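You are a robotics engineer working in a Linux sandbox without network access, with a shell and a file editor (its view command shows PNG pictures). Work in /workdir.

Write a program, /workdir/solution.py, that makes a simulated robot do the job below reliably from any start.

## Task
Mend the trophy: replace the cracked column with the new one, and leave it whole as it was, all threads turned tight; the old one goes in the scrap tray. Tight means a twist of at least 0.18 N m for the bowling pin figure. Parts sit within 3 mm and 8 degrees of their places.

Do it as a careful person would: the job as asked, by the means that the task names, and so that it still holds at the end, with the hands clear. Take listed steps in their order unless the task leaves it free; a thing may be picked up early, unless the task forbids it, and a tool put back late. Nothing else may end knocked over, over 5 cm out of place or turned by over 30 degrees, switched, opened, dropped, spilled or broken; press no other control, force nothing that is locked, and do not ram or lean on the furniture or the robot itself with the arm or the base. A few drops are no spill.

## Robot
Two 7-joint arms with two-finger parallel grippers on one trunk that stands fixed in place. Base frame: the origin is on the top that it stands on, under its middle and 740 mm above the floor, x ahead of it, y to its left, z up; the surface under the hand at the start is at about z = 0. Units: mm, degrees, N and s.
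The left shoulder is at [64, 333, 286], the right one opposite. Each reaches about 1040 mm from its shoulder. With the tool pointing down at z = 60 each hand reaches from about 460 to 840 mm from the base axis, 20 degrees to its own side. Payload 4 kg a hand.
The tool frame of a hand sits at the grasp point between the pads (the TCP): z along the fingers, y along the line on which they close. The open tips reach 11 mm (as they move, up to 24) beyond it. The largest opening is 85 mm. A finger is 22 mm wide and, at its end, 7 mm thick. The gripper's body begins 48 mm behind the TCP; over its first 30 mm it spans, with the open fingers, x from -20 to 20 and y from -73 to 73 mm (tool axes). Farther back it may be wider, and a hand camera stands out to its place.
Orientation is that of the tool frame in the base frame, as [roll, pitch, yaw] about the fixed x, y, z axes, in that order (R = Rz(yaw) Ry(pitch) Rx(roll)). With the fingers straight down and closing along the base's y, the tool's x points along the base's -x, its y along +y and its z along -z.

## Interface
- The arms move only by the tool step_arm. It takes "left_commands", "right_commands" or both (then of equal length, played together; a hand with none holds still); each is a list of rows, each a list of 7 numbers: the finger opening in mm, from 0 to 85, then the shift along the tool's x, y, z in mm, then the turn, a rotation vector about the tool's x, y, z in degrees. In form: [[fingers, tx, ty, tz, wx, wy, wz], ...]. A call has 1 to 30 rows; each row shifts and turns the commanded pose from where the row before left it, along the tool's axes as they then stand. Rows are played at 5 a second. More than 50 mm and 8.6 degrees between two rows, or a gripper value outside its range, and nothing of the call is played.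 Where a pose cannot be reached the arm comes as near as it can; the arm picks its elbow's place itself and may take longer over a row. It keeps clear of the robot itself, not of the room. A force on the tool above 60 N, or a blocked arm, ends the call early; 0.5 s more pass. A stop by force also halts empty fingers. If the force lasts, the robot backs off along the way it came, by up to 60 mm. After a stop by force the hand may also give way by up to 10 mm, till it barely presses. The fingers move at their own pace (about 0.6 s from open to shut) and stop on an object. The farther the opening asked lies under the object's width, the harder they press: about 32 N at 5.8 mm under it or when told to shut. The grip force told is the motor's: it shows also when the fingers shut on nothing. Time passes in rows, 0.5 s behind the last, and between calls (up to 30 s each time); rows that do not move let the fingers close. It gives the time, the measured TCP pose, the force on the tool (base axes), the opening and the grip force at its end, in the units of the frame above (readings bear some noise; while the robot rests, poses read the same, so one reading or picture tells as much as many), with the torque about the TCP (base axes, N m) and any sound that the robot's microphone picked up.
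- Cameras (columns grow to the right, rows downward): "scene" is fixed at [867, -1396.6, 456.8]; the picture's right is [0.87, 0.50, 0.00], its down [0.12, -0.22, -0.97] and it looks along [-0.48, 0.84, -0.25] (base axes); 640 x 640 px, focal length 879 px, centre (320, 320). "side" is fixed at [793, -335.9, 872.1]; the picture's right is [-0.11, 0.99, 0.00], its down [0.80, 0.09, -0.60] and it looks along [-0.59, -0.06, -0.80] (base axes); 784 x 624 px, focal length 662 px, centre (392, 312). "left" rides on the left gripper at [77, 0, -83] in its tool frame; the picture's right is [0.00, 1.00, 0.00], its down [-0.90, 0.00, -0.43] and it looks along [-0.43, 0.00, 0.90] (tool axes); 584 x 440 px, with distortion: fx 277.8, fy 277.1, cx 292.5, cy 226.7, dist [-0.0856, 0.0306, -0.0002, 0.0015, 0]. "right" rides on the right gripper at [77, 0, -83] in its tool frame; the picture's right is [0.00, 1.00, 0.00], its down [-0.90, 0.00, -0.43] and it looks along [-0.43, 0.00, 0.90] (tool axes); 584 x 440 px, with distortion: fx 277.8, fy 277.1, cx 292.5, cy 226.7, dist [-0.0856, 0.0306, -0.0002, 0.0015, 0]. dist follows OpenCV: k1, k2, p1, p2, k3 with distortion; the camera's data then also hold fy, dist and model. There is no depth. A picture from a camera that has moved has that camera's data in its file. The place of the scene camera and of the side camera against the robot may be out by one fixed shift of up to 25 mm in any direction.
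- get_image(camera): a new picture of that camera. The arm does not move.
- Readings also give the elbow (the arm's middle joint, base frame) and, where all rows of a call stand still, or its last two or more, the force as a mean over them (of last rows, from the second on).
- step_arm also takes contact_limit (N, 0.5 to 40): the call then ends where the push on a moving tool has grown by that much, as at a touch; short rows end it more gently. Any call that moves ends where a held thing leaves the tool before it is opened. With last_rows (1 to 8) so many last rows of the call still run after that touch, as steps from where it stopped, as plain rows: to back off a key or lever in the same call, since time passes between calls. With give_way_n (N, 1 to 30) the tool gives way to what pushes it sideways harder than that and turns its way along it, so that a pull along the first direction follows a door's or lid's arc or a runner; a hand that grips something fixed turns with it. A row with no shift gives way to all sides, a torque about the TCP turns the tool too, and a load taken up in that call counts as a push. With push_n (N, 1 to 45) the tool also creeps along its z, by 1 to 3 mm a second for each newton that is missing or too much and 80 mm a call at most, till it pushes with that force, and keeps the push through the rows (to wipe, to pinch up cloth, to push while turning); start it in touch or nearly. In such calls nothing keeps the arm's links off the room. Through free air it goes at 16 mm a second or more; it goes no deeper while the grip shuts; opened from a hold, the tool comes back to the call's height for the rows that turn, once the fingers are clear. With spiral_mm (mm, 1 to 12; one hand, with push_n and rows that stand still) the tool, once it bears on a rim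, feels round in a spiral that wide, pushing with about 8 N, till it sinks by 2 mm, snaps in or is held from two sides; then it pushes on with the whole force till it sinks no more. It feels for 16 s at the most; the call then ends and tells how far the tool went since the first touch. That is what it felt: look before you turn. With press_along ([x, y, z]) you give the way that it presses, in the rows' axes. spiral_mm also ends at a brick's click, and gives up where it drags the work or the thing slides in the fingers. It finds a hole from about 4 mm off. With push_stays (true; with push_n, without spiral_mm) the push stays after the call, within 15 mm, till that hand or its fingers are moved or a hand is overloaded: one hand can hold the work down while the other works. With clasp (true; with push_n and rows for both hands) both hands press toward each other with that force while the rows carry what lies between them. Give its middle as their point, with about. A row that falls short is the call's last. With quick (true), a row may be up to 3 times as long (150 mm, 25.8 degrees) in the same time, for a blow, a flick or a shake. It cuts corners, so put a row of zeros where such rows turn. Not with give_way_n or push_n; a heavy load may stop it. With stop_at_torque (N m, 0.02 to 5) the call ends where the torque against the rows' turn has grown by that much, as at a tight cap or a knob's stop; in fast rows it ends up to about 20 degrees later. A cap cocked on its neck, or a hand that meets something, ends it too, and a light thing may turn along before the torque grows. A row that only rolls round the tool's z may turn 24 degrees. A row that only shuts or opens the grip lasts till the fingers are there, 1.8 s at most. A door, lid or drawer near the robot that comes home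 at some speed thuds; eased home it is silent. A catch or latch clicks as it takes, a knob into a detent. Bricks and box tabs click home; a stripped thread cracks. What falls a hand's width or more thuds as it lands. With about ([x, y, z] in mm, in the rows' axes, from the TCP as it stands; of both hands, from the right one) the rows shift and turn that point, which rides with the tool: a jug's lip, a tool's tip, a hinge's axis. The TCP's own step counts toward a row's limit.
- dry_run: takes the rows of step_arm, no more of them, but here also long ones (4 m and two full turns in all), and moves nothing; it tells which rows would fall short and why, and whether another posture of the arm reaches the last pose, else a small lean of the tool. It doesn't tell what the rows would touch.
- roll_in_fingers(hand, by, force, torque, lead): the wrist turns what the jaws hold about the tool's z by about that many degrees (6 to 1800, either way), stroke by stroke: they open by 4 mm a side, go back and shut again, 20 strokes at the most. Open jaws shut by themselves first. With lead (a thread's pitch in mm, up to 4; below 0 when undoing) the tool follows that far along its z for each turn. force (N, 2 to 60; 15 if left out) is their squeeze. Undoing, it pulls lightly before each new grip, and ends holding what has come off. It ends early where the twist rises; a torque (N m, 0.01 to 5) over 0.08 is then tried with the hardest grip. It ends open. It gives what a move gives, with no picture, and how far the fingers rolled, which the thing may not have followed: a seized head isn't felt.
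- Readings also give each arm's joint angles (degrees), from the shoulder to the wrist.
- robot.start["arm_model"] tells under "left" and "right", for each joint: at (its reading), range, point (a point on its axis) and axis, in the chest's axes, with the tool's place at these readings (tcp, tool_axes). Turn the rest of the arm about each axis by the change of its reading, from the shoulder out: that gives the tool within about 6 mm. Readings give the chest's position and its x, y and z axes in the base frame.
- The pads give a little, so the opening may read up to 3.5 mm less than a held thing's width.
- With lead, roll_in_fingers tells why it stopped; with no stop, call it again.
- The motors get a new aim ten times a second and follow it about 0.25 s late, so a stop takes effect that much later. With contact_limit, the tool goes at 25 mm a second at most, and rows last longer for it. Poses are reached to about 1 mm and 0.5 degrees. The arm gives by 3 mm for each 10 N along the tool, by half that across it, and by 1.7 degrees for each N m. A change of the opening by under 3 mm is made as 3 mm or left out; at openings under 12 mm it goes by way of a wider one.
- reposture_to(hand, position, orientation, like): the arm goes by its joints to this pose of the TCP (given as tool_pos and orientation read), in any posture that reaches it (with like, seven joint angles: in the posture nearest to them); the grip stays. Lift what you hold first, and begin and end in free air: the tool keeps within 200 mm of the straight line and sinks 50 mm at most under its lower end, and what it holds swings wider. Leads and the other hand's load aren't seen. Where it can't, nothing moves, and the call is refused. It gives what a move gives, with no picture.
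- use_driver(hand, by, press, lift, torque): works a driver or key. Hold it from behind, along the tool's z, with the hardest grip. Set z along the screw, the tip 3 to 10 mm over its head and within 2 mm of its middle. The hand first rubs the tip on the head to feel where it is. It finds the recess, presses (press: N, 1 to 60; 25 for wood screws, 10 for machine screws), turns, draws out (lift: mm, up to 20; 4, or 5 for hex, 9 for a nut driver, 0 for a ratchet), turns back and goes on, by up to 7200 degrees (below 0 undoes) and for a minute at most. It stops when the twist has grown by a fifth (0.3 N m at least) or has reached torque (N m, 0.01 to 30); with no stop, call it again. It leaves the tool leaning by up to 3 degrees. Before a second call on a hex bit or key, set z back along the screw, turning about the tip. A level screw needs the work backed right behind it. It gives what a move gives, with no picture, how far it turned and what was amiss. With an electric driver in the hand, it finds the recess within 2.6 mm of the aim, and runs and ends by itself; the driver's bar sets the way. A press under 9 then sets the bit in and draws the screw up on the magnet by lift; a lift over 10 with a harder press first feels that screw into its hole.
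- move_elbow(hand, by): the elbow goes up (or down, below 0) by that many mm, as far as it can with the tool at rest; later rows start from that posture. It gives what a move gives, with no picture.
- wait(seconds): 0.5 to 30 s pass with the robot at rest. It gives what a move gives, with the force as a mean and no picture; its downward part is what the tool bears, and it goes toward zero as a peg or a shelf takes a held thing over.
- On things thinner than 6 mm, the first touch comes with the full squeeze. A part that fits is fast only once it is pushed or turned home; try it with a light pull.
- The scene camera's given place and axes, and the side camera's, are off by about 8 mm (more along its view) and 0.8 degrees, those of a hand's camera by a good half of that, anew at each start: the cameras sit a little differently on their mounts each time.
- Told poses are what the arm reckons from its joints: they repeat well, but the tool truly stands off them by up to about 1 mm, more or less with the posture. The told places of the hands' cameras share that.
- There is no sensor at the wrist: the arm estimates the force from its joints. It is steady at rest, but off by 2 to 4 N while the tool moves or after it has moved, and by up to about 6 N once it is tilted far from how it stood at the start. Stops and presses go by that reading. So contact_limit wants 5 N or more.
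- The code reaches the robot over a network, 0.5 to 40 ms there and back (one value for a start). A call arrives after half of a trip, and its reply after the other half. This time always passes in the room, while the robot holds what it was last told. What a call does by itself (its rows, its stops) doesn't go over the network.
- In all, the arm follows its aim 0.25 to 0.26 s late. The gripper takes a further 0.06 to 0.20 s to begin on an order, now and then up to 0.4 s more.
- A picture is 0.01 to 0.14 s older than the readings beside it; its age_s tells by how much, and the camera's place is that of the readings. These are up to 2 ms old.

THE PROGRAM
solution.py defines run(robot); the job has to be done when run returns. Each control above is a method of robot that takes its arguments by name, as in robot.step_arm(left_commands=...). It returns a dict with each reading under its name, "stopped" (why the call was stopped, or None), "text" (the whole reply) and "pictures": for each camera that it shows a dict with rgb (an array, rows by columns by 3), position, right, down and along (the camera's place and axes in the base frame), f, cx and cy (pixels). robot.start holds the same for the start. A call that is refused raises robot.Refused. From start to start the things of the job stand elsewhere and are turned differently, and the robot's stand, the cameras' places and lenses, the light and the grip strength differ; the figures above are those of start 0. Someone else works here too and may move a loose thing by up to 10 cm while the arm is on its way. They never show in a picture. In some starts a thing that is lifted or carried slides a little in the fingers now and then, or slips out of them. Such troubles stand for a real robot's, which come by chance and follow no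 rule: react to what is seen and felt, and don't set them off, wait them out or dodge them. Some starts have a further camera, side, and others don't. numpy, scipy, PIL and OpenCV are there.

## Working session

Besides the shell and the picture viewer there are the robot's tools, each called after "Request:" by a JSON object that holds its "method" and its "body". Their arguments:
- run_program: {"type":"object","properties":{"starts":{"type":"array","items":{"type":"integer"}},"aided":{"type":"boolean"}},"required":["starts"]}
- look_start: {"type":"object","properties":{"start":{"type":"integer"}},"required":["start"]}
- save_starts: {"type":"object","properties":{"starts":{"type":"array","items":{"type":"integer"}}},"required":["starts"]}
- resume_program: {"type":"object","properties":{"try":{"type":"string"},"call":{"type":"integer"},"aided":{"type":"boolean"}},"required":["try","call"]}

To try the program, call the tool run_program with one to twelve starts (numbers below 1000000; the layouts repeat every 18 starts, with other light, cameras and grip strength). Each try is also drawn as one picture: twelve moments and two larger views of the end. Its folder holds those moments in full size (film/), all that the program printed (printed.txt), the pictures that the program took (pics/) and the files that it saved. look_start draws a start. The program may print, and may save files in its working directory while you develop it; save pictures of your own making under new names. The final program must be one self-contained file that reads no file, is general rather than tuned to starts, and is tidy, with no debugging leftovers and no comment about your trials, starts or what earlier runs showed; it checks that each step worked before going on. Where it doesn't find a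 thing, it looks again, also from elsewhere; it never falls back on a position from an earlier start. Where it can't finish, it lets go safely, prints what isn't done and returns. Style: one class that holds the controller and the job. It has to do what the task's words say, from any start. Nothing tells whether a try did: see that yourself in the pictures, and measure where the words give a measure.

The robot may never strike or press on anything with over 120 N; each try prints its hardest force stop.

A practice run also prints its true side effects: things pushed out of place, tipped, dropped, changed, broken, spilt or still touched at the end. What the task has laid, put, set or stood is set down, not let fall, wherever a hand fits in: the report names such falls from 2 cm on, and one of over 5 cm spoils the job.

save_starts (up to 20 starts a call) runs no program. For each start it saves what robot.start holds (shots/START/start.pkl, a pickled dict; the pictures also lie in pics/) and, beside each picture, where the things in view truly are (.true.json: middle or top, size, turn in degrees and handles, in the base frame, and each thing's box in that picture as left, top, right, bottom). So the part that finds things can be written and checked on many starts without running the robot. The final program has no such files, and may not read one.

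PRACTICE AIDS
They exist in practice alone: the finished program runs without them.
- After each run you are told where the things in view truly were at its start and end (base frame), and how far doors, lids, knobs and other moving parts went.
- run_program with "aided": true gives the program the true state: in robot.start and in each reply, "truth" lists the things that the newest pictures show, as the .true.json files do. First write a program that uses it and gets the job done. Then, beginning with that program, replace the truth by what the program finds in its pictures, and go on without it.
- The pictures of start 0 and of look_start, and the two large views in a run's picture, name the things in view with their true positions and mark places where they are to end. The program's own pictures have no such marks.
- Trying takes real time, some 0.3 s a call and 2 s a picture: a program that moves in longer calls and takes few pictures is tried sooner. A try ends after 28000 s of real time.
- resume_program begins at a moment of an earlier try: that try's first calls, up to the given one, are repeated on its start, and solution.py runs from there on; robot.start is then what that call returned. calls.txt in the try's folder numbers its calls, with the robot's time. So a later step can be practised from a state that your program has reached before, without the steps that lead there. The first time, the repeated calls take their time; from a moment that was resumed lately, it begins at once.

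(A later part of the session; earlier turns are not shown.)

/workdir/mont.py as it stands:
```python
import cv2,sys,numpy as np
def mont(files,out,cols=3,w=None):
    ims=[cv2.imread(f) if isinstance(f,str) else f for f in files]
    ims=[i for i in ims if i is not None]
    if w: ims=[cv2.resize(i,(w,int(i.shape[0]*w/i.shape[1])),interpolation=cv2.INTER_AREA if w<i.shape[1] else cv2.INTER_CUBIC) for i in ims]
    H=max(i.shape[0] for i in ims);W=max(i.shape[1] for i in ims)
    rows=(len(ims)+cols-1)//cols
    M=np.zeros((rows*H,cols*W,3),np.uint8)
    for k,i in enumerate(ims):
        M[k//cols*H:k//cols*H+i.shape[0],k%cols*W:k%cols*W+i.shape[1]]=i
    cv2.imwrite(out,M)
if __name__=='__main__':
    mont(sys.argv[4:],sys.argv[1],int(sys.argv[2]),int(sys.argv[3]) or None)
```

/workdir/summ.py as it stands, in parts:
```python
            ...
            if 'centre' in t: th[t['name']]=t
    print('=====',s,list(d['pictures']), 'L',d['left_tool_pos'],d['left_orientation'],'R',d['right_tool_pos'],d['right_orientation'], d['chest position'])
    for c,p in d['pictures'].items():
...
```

View /workdir/v/a.png

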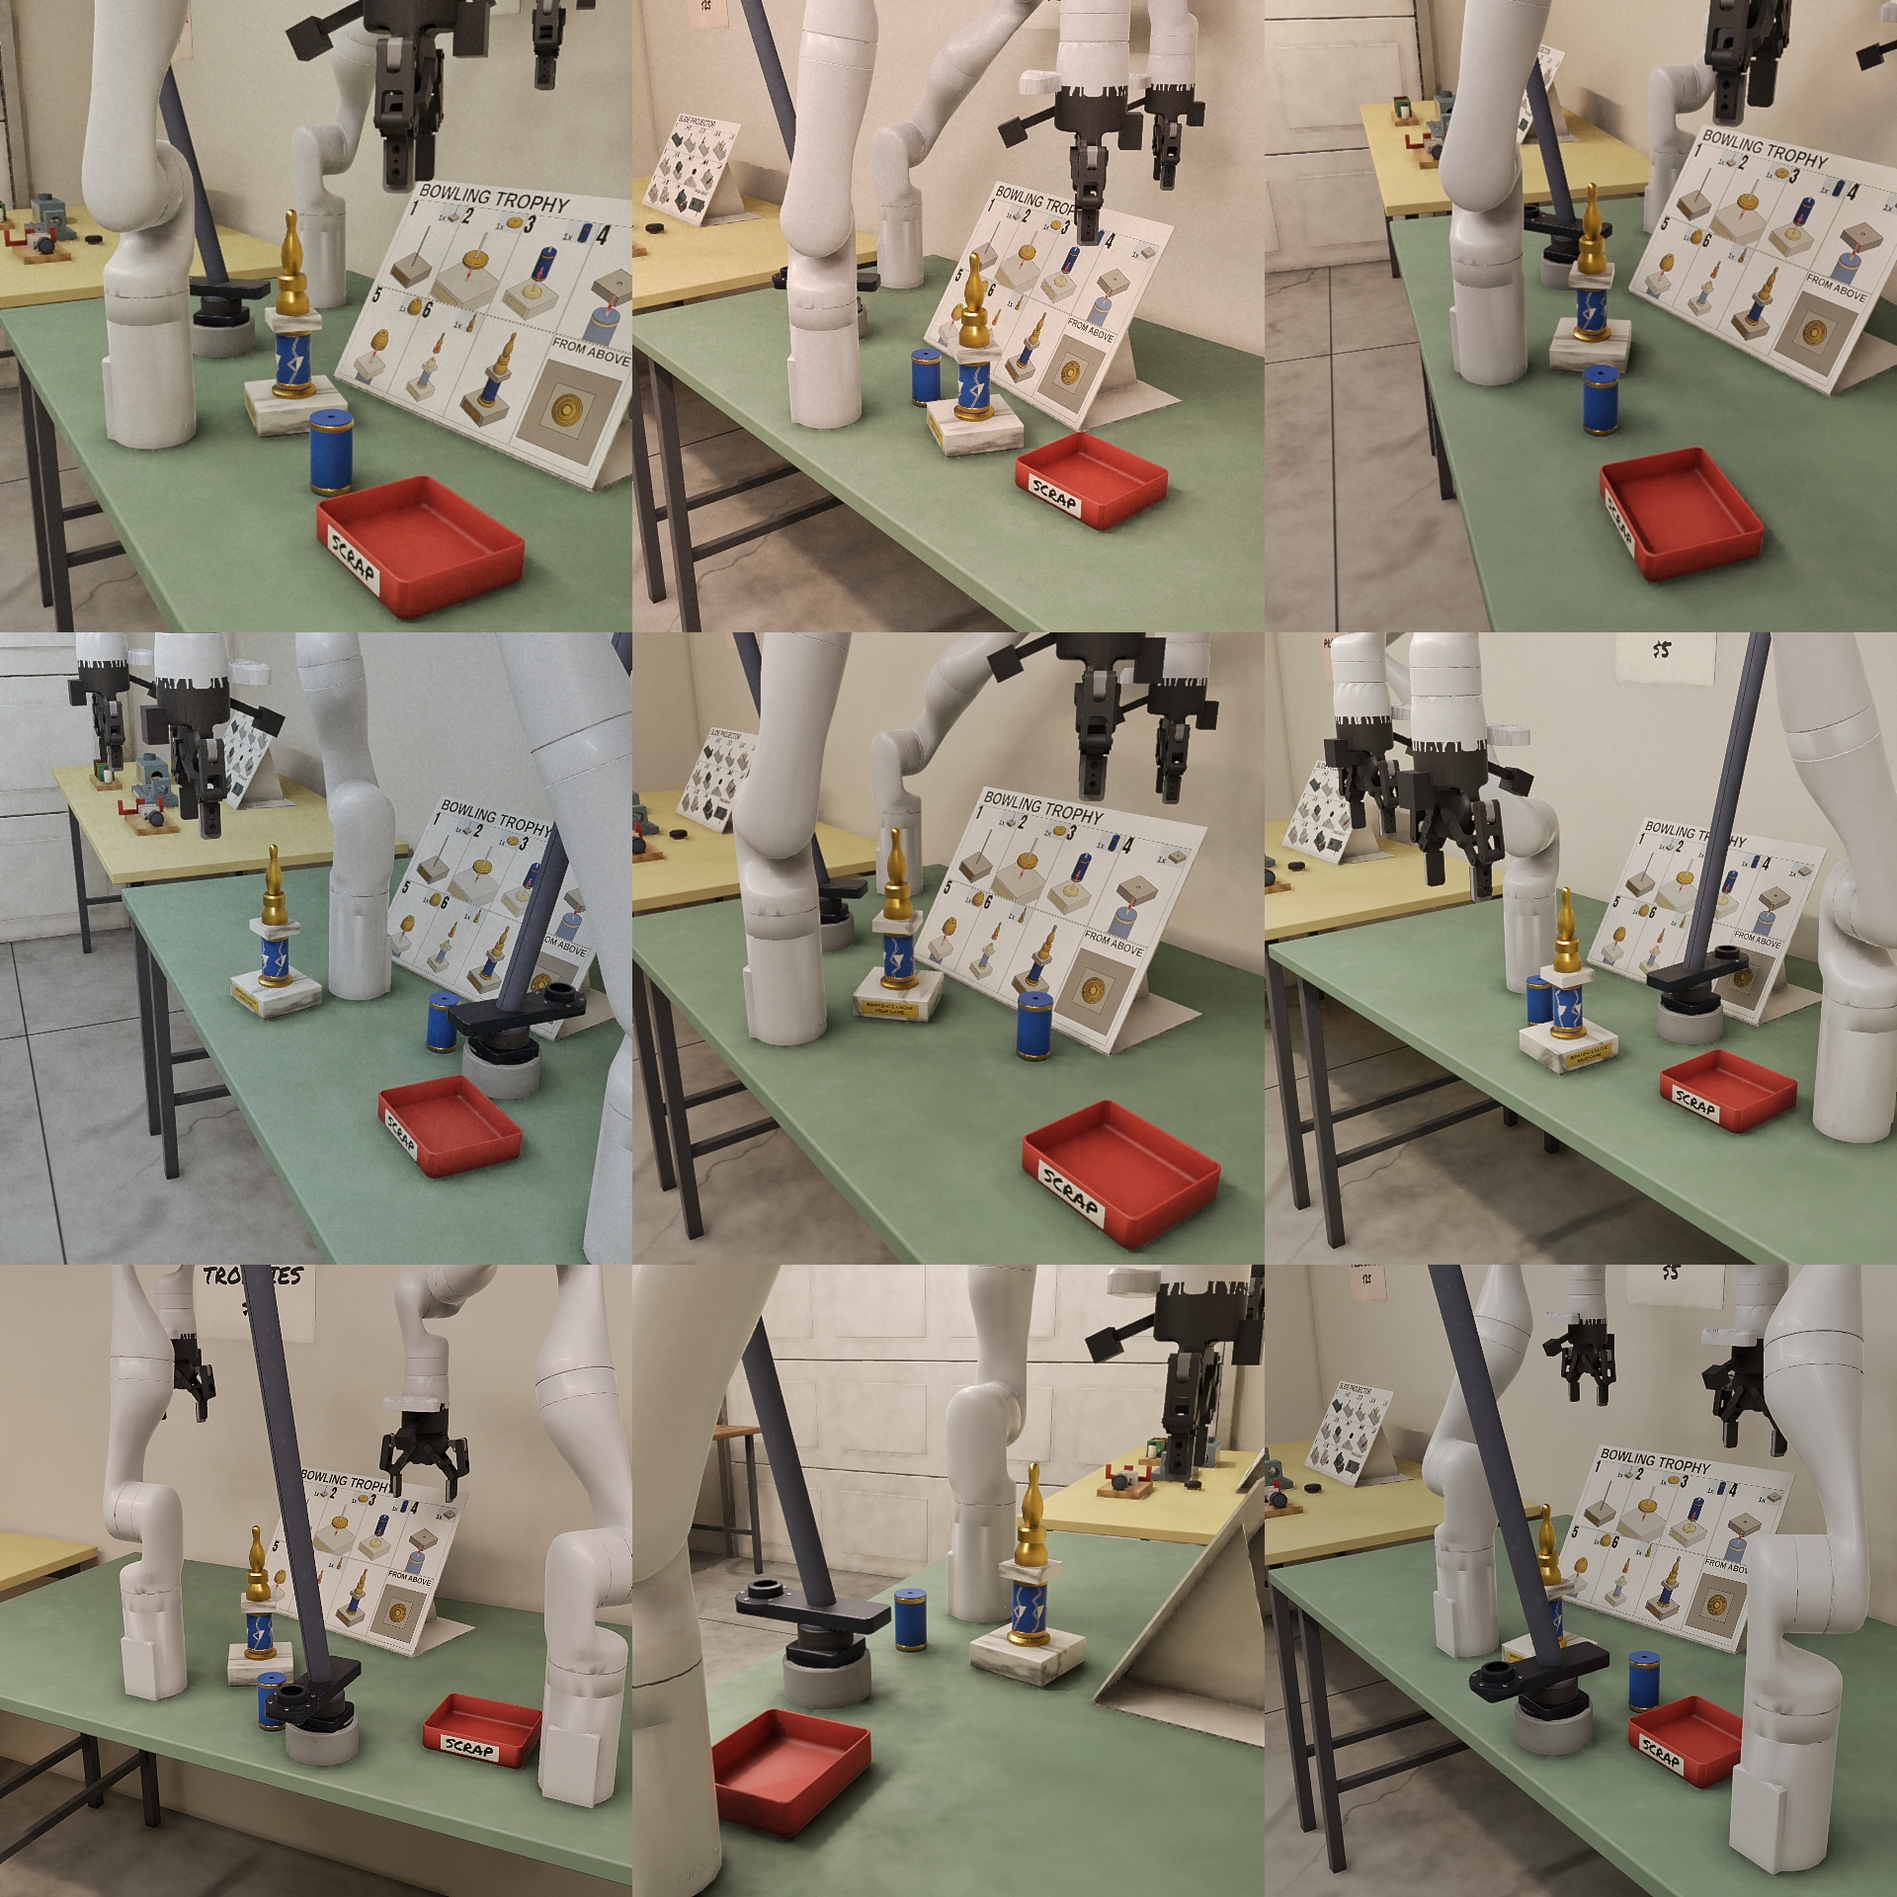

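View /workdir/v/b.png

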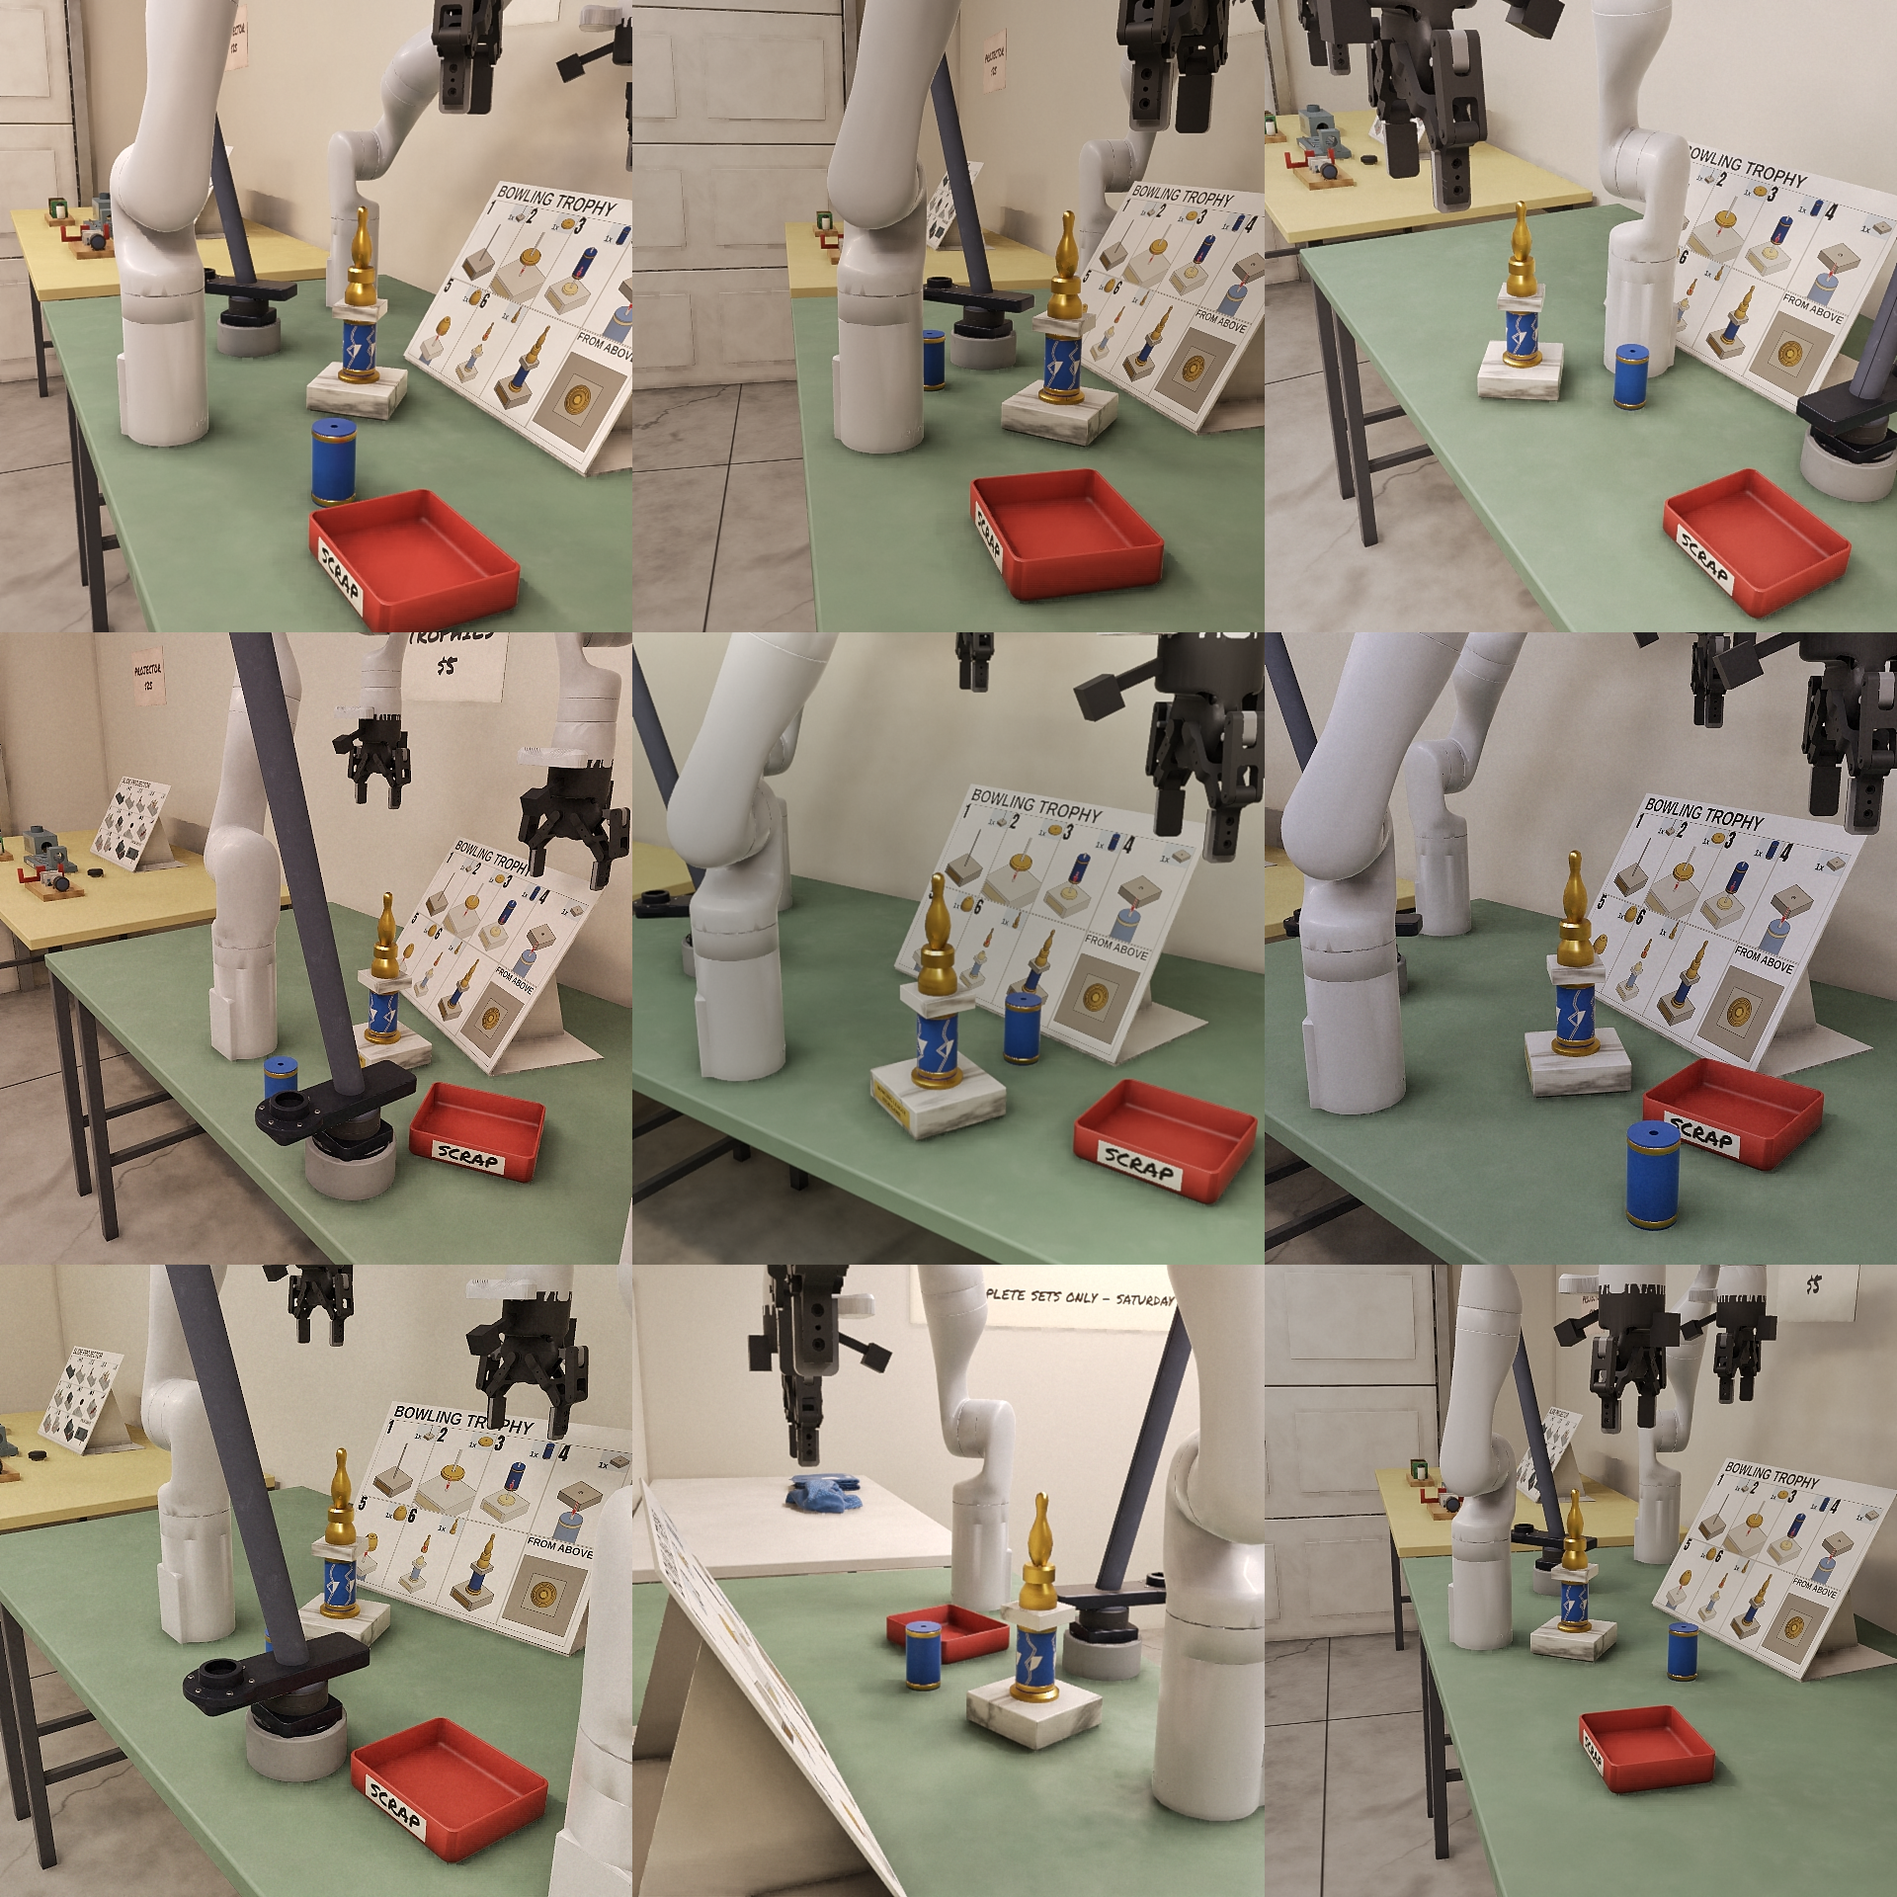

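```bash
cd /workdir; python3 -c "
import cv2,numpy as np
from mont import mont
a=cv2.imread('shots/1/pics/000_scene.png')[170:510,330:640]
b=cv2.imread('shots/14/pics/000_scene.png')[230:520,230:430]
c=cv2.imread('shots/12/pics/000_side.png')
a=cv2.resize(a,None,fx=3,fy=3,interpolation=cv2.INTER_CUBIC)
b=cv2.resize(b,None,fx=3.5,fy=3.5,interpolation=cv2.INTER_CUBIC)
mont([a,b],'v/a.png',2)
mont([f'shots/{i}/pics/000_side.png' for i in range(18)],'v/b.png',5,400)
"
```

```text
(no output)
```

View /workdir/v/a.png

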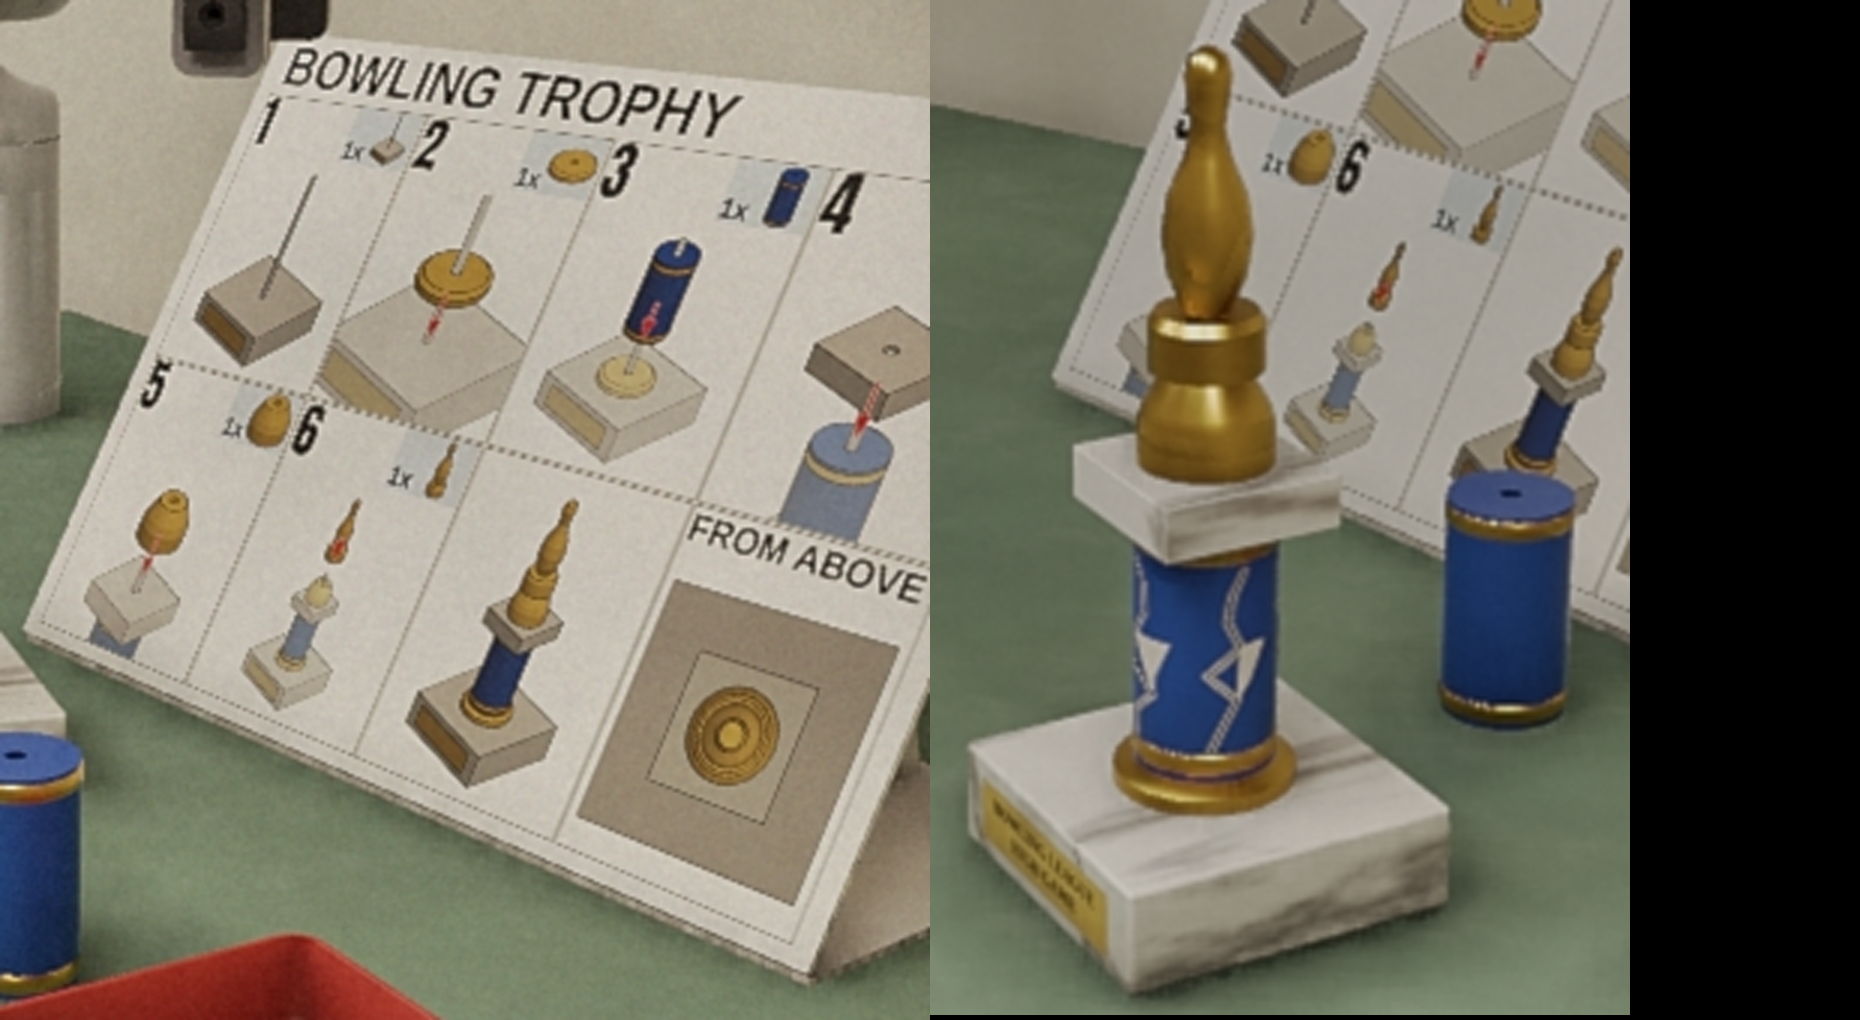

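View /workdir/v/b.png

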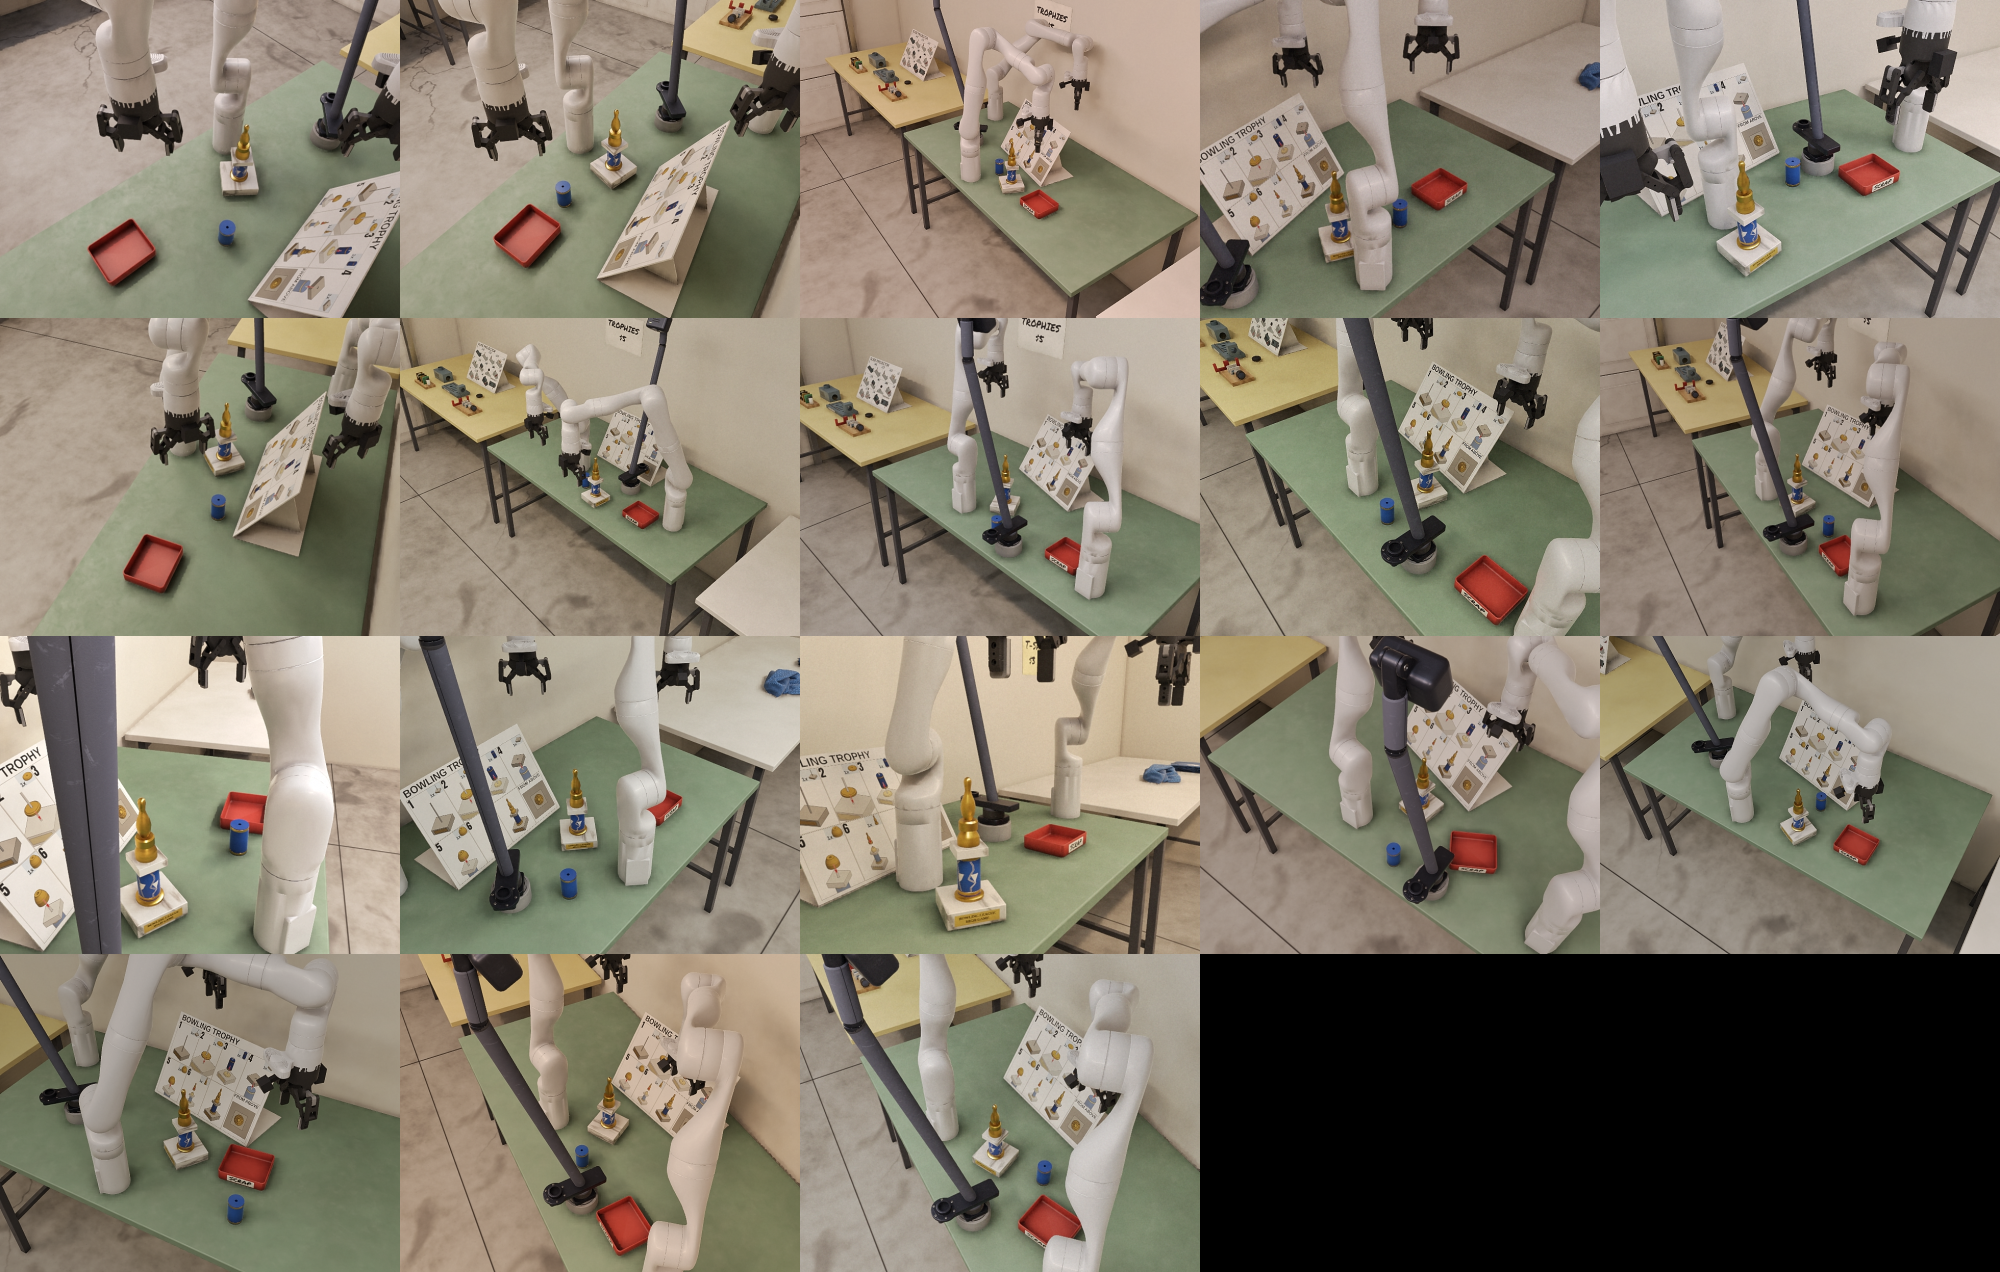

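```bash
cd /workdir; cat > solution.py <<'E'
import os, sys, time, numpy as np
def show(tag, r):
    print('---', tag, {k: v for k, v in r.items() if k not in ('pictures', 'text', 'truth')}, list(r.get('pictures', {})))
    print('TEXT', r['text'][-700:] if 'clock' in r else r['text'])
def run(robot):
    print(os.getcwd(), os.listdir('.'), os.path.exists('/workdir/mont.py'), sys.version, os.cpu_count())
    print([m for m in dir(robot) if not m.startswith('_')])
    print(robot.start.get('truth'))
    t=time.time()
    r = robot.step_arm(right_commands=[[85, 0, 0, -20, 0, 0, 0]] * 3); show('step', r); print(time.time()-t); t=time.time()
    r = robot.get_image(camera='right'); show('img', r); print(time.time()-t); t=time.time()
    r = robot.dry_run(right_commands=[[85, 190, 200, 0, 0, 0, 0], [85, 0, 0, 220, 0, 0, 0], [85, 0, 0, 100, 0, 0, 0]]); show('dry', r); print(time.time()-t); t=time.time()
    r = robot.dry_run(left_commands=[[85, 166, -217, 0, 0, 0, 0], [85, 0, 0, 180, 0, 0, 0], [85, 0, 0, 80, 0, 0, 0]]); show('dry', r); print(time.time()-t); t=time.time()
    r = robot.dry_run(left_commands=[[85, 370, 68, 0, 0, 0, 0], [85, 100, 0, 0, 0, 0, 0], [85, 0, 0, 80, 0, 0, 0]]); show('dry', r); print(time.time()-t); t=time.time()
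    r = robot.move_elbow(hand='left', by=-50); show('elbow', r); print(time.time()-t); t=time.time()
    try:
        r = robot.reposture_to(hand='right', position=[300, -650, 400], orientation=[180, 0, 120], like=[-50, 10, 0, 80, 0, 90, 0]); show('repost', r)
    except robot.Refused as e:
        print('refused', e)
    print(time.time()-t); t=time.time()
    r = robot.step_arm(right_commands=[[85, 0, 0, -10, 0, 0, 0]] * 3); show('step', r); print(time.time()-t); t=time.time()
    r = robot.wait(seconds=0.5); show('wait', r)
E
```

```text
(no output)
```

Request:
{"method": "run_program", "body": {"starts": [0], "aided": true}}

```text
start 0: the program ran to its end; ended at 21 s after 9 calls; force stops 0; side effects: none; picture: runs/002_start0/film.png
truly, at the start (base frame, mm): trophy base middle [203.0, -285.0, 86.0], turned -81.0 degrees; column ring middle [203.0, -285.0, 38.0], turned -81.0 degrees; column middle [398.0, -311.0, 38.0], turned -107.0 degrees; marble tier middle [203.0, -285.0, 125.0], turned -81.0 degrees; trophy riser middle [203.0, -285.0, 147.0], turned -81.0 degrees; bowling pin figure middle [203.0, -285.0, 207.0], turned -81.0 degrees; cracked column middle [203.0, -285.0, 79.0], turned -81.0 degrees; scrap tray top [467.0, -580.0, 4.0], turned -45.0 degrees; trophy leaflet middle [434.0, -50.0, 133.0], turned -35.0 degrees; scrap tray middle [467.0, -580.0, 18.0], turned -45.0 degrees
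truly, at the end (base frame, mm): trophy base middle [203.0, -285.0, 86.0], turned -81.0 degrees; column ring middle [203.0, -285.0, 38.0], turned -81.0 degrees; column middle [398.0, -311.0, 38.0], turned -107.0 degrees; marble tier middle [203.0, -285.0, 125.0], turned -81.0 degrees; trophy riser middle [203.0, -285.0, 147.0], turned -81.0 degrees; bowling pin figure middle [203.0, -285.0, 207.0], turned -81.0 degrees; cracked column middle [203.0, -285.0, 79.0], turned -81.0 degrees; scrap tray top [467.0, -580.0, 4.0], turned -45.0 degrees; trophy leaflet middle [434.0, -50.0, 133.0], turned -35.0 degrees
right_elbow': [17.1, -572.1, 626.9], "right joints allow a turn about the tool's z of": [350.0, -40.0], 'chest position': [0.1, -0.0, 285.9], 'chest axes': [[1.0, 0.0, 0.0], [0.0, 1.0, 0.0], [0.0, 0.0, 1.0]]} []
TEXT t_orientation: [180.0, 0.0, 180.0]
left_wrist_force: [2.2, 2.1, 0.1]
left_moment: [-0.24, 0.34, 0.0]
left_finger_gap: 85.2
left_grip_force: 0.0
left_joint angles: [24.4, 40.3, -70.1, 54.8, 39.0, 105.1, 102.9]
left_elbow: [307.2, 227.9, 611.1]
right_tool_pos: [300.2, -650.0, 430.3]
right_orientation: [180.0, 0.0, 120.2]
right_wrist_force: [0.4, -1.6, -1.3]
right_moment: [0.4, -0.03, -0.17]
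right_finger_gap: 85.2
right_grip_force: 0.0
right_joint angles: [77.4, -36.6, 80.5, 71.7, 38.8, 110.2, 136.6]
right_elbow: [17.1, -572.1, 626.9]
right joints allow a turn about the tool's z of: [350.0, -40.0]
chest position: [0.1, -0.0, 285.9]
chest axes: [[1.0, 0.0, 0.0], [0.0, 1.0, 0.0], [0.0, 0.0, 1.0]]
1.2308456897735596
--- wait {'stopped': None, 'clock': 21.0, 'left_tool_pos': [369.5, -68.2, 386.6], 'left_orientation': [180.0, 0.0, 180.0], 'left_wrist_force': [2.4, 1.9, 0.0], 'left_mean force': [2.31, 2.0, 0.11], 'left_moment': [-0.22, 0.35, 0.01], 'left_finger_gap': 85.2, 'left_grip_force': 0.1, 'left_joint angles': [24.4, 40.3, -70.1, 54.8, 39.0, 105.0, 102.9], 'left_elbow': [307.2, 227.9, 611.1], 'right_tool_pos': [300.2, -649.9, 430.2], 'right_orientation': [180.0, 0.0, 120.2], 'right_wrist_force': [0.4, -1.6, -1.3], 'right_mean force': [0.39, -1.71, -1.38], 'right_moment': [0.4, -0.02, -0.17], 'right_finger_gap': 85.2, 'right_grip_force': 0.1, 'right_joint angles': [77.4, -36.6, 80.5, 71.7, 38.8, 110.2, 136.5], 'right_elbow': [17.1, -572.1, 626.9], 'chest position': [0.1, -0.0, 285.9], 'chest axes': [[1.0, 0.0, 0.0], [0.0, 1.0, 0.0], [0.0, 0.0, 1.0]]} []
TEXT on: [180.0, 0.0, 180.0]
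left_wrist_force: [2.4, 1.9, 0.0]
left_mean force: [2.31, 2.0, 0.11]
left_moment: [-0.22, 0.35, 0.01]
left_finger_gap: 85.2
left_grip_force: 0.1
left_joint angles: [24.4, 40.3, -70.1, 54.8, 39.0, 105.0, 102.9]
left_elbow: [307.2, 227.9, 611.1]
right_tool_pos: [300.2, -649.9, 430.2]
right_orientation: [180.0, 0.0, 120.2]
right_wrist_force: [0.4, -1.6, -1.3]
right_mean force: [0.39, -1.71, -1.38]
right_moment: [0.4, -0.02, -0.17]
right_finger_gap: 85.2
right_grip_force: 0.1
right_joint angles: [77.4, -36.6, 80.5, 71.7, 38.8, 110.2, 136.5]
right_elbow: [17.1, -572.1, 626.9]
chest position: [0.1, -0.0, 285.9]
chest axes: [[1.0, 0.0, 0.0], [0.0, 1.0, 0.0], [0.0, 0.0, 1.0]]
```

```bash
cd /workdir; ls -R runs/002_start0 | head -40; cat runs/002_start0/calls.txt; grep -v -E '^(left_|right_|chest)' runs/002_start0/printed.txt | cut -c1-1100
```

```text
runs/002_start0:
calls.txt
film
film.png
pics
printed.txt
solution.py

runs/002_start0/film:
00_0s.png
01_0s.png
02_0s.png
03_19s.png
04_19s.png
05_19s.png
06_19s.png
07_19s.png
08_19s.png
09_21s.png
10_21s.png
11_21s.png

runs/002_start0/pics:
000_left.json
000_left.png
000_right.json
000_right.png
000_scene.json
000_scene.png
000_side.json
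000_side.png
002_right.json
002_right.png
1 1.2 s step_arm
2 1.2 s get_image
3 1.2 s dry_run
4 1.2 s dry_run
5 1.2 s dry_run
6 4.2 s move_elbow
7 18.9 s reposture_to
8 20.0 s step_arm
9 21.0 s wait
/workdir/runs/002_start0 ['.link', 'solution.py', 'printed.txt', 'pics'] True 3.13.15 (main, Aug  5 2026, 12:25:43) [GCC 15.3.0] 2
['Refused', 'start']
[{'name': 'trophy base', 'centre': [203.0, -285.0, 86.0], 'size': [105.0, 105.0, 172.0], 'yaw': -81.0, 'tilt': 0, 'foot_top_z': [0.0, 173.0]}, {'name': 'column ring', 'centre': [203.0, -285.0, 38.0], 'size': [54.0, 54.0, 8.0], 'yaw': -81.0, 'tilt': 0, 'foot_top_z': [34.0, 42.0]}, {'name': 'column', 'centre': [398.0, -311.0, 38.0], 'size': [42.0, 42.0, 75.0], 'yaw': -107.0, 'tilt': 0, 'foot_top_z': [0.0, 75.0]}, {'name': 'marble tier', 'centre': [203.0, -285.0, 125.0], 'size': [56.0, 56.0, 16.0], 'yaw': -81.0, 'tilt': 0, 'foot_top_z': [117.0, 133.0]}, {'name': 'trophy riser', 'centre': [203.0, -285.0, 147.0], 'size': [40.0, 40.0, 28.0], 'yaw': -81.0, 'tilt': 0, 'foot_top_z': [133.0, 161.0]}, {'name': 'bowling pin figure', 'centre': [203.0, -285.0, 207.0], 'size': [34.0, 34.0, 92.0], 'yaw': -81.0, 'tilt': 0, 'foot_top_z': [161.0, 253.0]}, {'name': 'cracked column', 'centre': [203.0, -285.0, 79.0], 'size': [42.0, 42.0, 75.0], 'yaw': -81.0, 'tilt': 0, 'foot_top_z': [42.0, 117.0]}, {'name': 'scrap tray', 'top': [467.0, -580.0, 4.0], 'size': [128.0, 108.0], 'yaw': -45.0}, {'name': 'trophy 
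--- step {'stopped': None, 'clock': 1.2, 'left_tool_pos': [369.6, -68.2, 386.5], 'left_orientation': [180.0, 0.0, 180.0], 'left_wrist_force': [0.2, 0.0, 0.1], 'left_moment': [0.0, 0.03, 0.0], 'left_finger_gap': 85.2, 'left_grip_force': 0.1, 'left_joint angles': [50.4, 27.3, -3.1, 56.2, 1.4, 96.6, 127.1], 'left_elbow': [187.0, 185.0, 660.1], 'right_tool_pos': [393.5, -487.4, 434.8], 'right_orientation': [-180.0, 0.1, -179.9], 'right_wrist_force': [1.1, -1.6, 0.4], 'right_moment': [0.34, 0.09, -0.08], 'right_finger_gap': 85.2, 'right_grip_force': 0.0, 'right_joint angles': [4.6, 8.1, 36.7, 75.6, -4.9, 97.8, -148.7], 'right_elbow': [122.9, -332.1, 701.9], "right joints allow a turn about the tool's z of": [30.0, -330.0], 'chest position': [0.1, -0.0, 285.9], 'chest axes': [[1.0, 0.0, 0.0], [0.0, 1.0, 0.0], [0.0, 0.0, 1.0]]} []
TEXT 5]
right joints allow a turn about the tool's z of: [30.0, -330.0]
1.1476719379425049
--- img {'stopped': None, 'taken': ''} ['right']
TEXT taken
0.8821530342102051
--- dry {'stopped': None, 'right hand would fall short': "row 2, 3 (row 2: the arm would meet the robot's body; short by 21.0 mm and 0.0 degrees; no clear posture reaches the last pose from here; it does with the tool turned by [-11.0, 11.0, 0.0] degrees about the base axes)"} []
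TEXT right hand would fall short: row 2, 3 (row 2: the arm would meet the robot's body; short by 21.0 mm and 0.0 degrees; no clear posture reaches the last pose from here; it does with the tool turned by [-11.0, 11.0, 0.0] degrees about the base axes)
0.31098389625549316
--- dry {'stopped': None, 'left hand would fall short': 'row 1, 2, 3 (row 1: the arm would meet the other arm; short by 49.0 mm and 0.0 degrees; another posture of the arm reaches the last pose)'} []
TEXT left hand would fall short: row 1, 2, 3 (row 1: the arm would meet the other arm; short by 49.0 mm and 0.0 degrees; another posture of the arm reaches the last pose)
0.2392878532409668
--- dry {'stopped': None, 'left hand would fall short': "row 1, 2, 3 (row 1: the arm would meet the robot's body; short by 18.0 mm and 0.0 degrees; no clear posture reaches the last pose from here)"} []
TEXT left hand would fall short: row 1, 2, 3 (row 1: the arm would meet the robot's body; short by 18.0 mm and 0.0 degrees; no clear posture reaches the last pose from here)
0.26364755630493164
--- elbow {'stopped': None, 'clock': 4.2, 'left_tool_pos': [369.7, -68.1, 386.6], 'left_orientation': [180.0, 0.0, 180.0], 'left_wrist_force': [2.2, 2.0, 0.0], 'left_moment': [-0.23, 0.33, -0.01], 'left_finger_gap': 85.2, 'left_grip_force': 0.1, 'left_joint angles': [24.4, 40.3, -70.2, 54.8, 39.1, 105.1, 102.8], 'left_elbow': [308.2, 228.0, 609.9], 'right_tool_pos': [393.7, -487.6, 434.0], 'right_orientation': [-180.0, 0.0, -179.9], 'right_wrist_force': [1.0, -1.5, 0.6], 'right_moment': [0.34, 0.08, -0.08], 'right_finger_gap': 85.2, 'right_grip_force': 0.0, 'right_joint angles': [4.6, 8.1, 36.7, 75.7, -4.9, 97.7, -148.6], 'right_elbow': [124.0, -332.2, 702.0], 'chest position': [0.1, -0.0, 285.9], 'chest axes': [[1.0, 0.0, 0.0], [0.0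, 1.0, 0.0], [0.0, 0.0, 1.0]]} []
TEXT clock: 4.2
2.5940165519714355
--- repost {'stopped': None, 'clock': 18.9, 'left_tool_pos': [369.5, -68.2, 386.6], 'left_orientation': [180.0, 0.0, 180.0], 'left_wrist_force': [2.4, 2.1, 0.1], 'left_moment': [-0.25, 0.36, 0.0], 'left_finger_gap': 85.2, 'left_grip_force': 0.2, 'left_joint angles': [24.4, 40.3, -70.1, 54.8, 39.0, 105.0, 102.9], 'left_elbow': [307.2, 227.9, 611.1], 'right_tool_pos': [299.4, -649.8, 400.1], 'right_orientation': [179.9, 0.1, 119.7], 'right_wrist_force': [-0.6, -0.3, 0.0], 'right_moment': [0.15, -0.22, 0.09], 'right_finger_gap': 85.2, 'right_grip_force': 0.0, 'right_joint angles': [76.9, -41.9, 75.0, 77.8, 43.1, 109.0, 130.0], 'right_elbow': [7.0, -602.0, 603.0], 'chest position': [0.1, -0.0, 285.9], 'chest axes': [[1.0, 0.0, 0.0], [0.0, 1.0, 0.0], [0.0, 0.0, 1.0]]} []
TEXT clock: 18.9
11.944627046585083
--- step {'stopped': None, 'clock': 20.0, 'left_tool_pos': [369.6, -68.2, 386.6], 'left_orientation': [180.0, 0.0, 180.0], 'left_wrist_force': [2.2, 2.1, 0.1], 'left_moment': [-0.24, 0.34, 0.0], 'left_finger_gap': 85.2, 'left_grip_force': 0.0, 'left_joint angles': [24.4, 40.3, -70.1, 54.8, 39.0, 105.1, 102.9], 'left_elbow': [307.2, 227.9, 611.1], 'right_tool_pos': [300.2, -650.0, 430.3], 'right_orientation': [180.0, 0.0, 120.2], 'right_wrist_force': [0.4, -1.6, -1.3], 'right_moment': [0.4, -0.03, -0.17], 'right_finger_gap': 85.2, 'right_grip_force': 0.0, 'right_joint angles': [77.4, -36.6, 80.5, 71.7, 38.8, 110.2, 136.6], 'right_elbow': [17.1, -572.1, 626.9], "right joints allow a turn about the tool's z of": [350.0, -40.0], 'chest position': [0.1, -0.0, 285.9], 'chest axes': [[1.0, 0.0, 0.0], [0.0, 1.0, 0.0], [0.0, 0.0, 1.0]]} []
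TEXT t_orientation: [180.0, 0.0, 180.0]
right joints allow a turn about the tool's z of: [350.0, -40.0]
1.2308456897735596
--- wait {'stopped': None, 'clock': 21.0, 'left_tool_pos': [369.5, -68.2, 386.6], 'left_orientation': [180.0, 0.0, 180.0], 'left_wrist_force': [2.4, 1.9, 0.0], 'left_mean force': [2.31, 2.0, 0.11], 'left_moment': [-0.22, 0.35, 0.01], 'left_finger_gap': 85.2, 'left_grip_force': 0.1, 'left_joint angles': [24.4, 40.3, -70.1, 54.8, 39.0, 105.0, 102.9], 'left_elbow': [307.2, 227.9, 611.1], 'right_tool_pos': [300.2, -649.9, 430.2], 'right_orientation': [180.0, 0.0, 120.2], 'right_wrist_force': [0.4, -1.6, -1.3], 'right_mean force': [0.39, -1.71, -1.38], 'right_moment': [0.4, -0.02, -0.17], 'right_finger_gap': 85.2, 'right_grip_force': 0.1, 'right_joint angles': [77.4, -36.6, 80.5, 71.7, 38.8, 110.2, 136.5], 'right_elbow': [17.1, -572.1, 626.9], 'chest position': [0.1, -0.0, 285.9], 'chest axes': [[1.0, 0.0, 0.0], [0.0, 1.0, 0.0], [0.0, 0.0, 1.0]]} []
TEXT on: [180.0, 0.0, 180.0]
```

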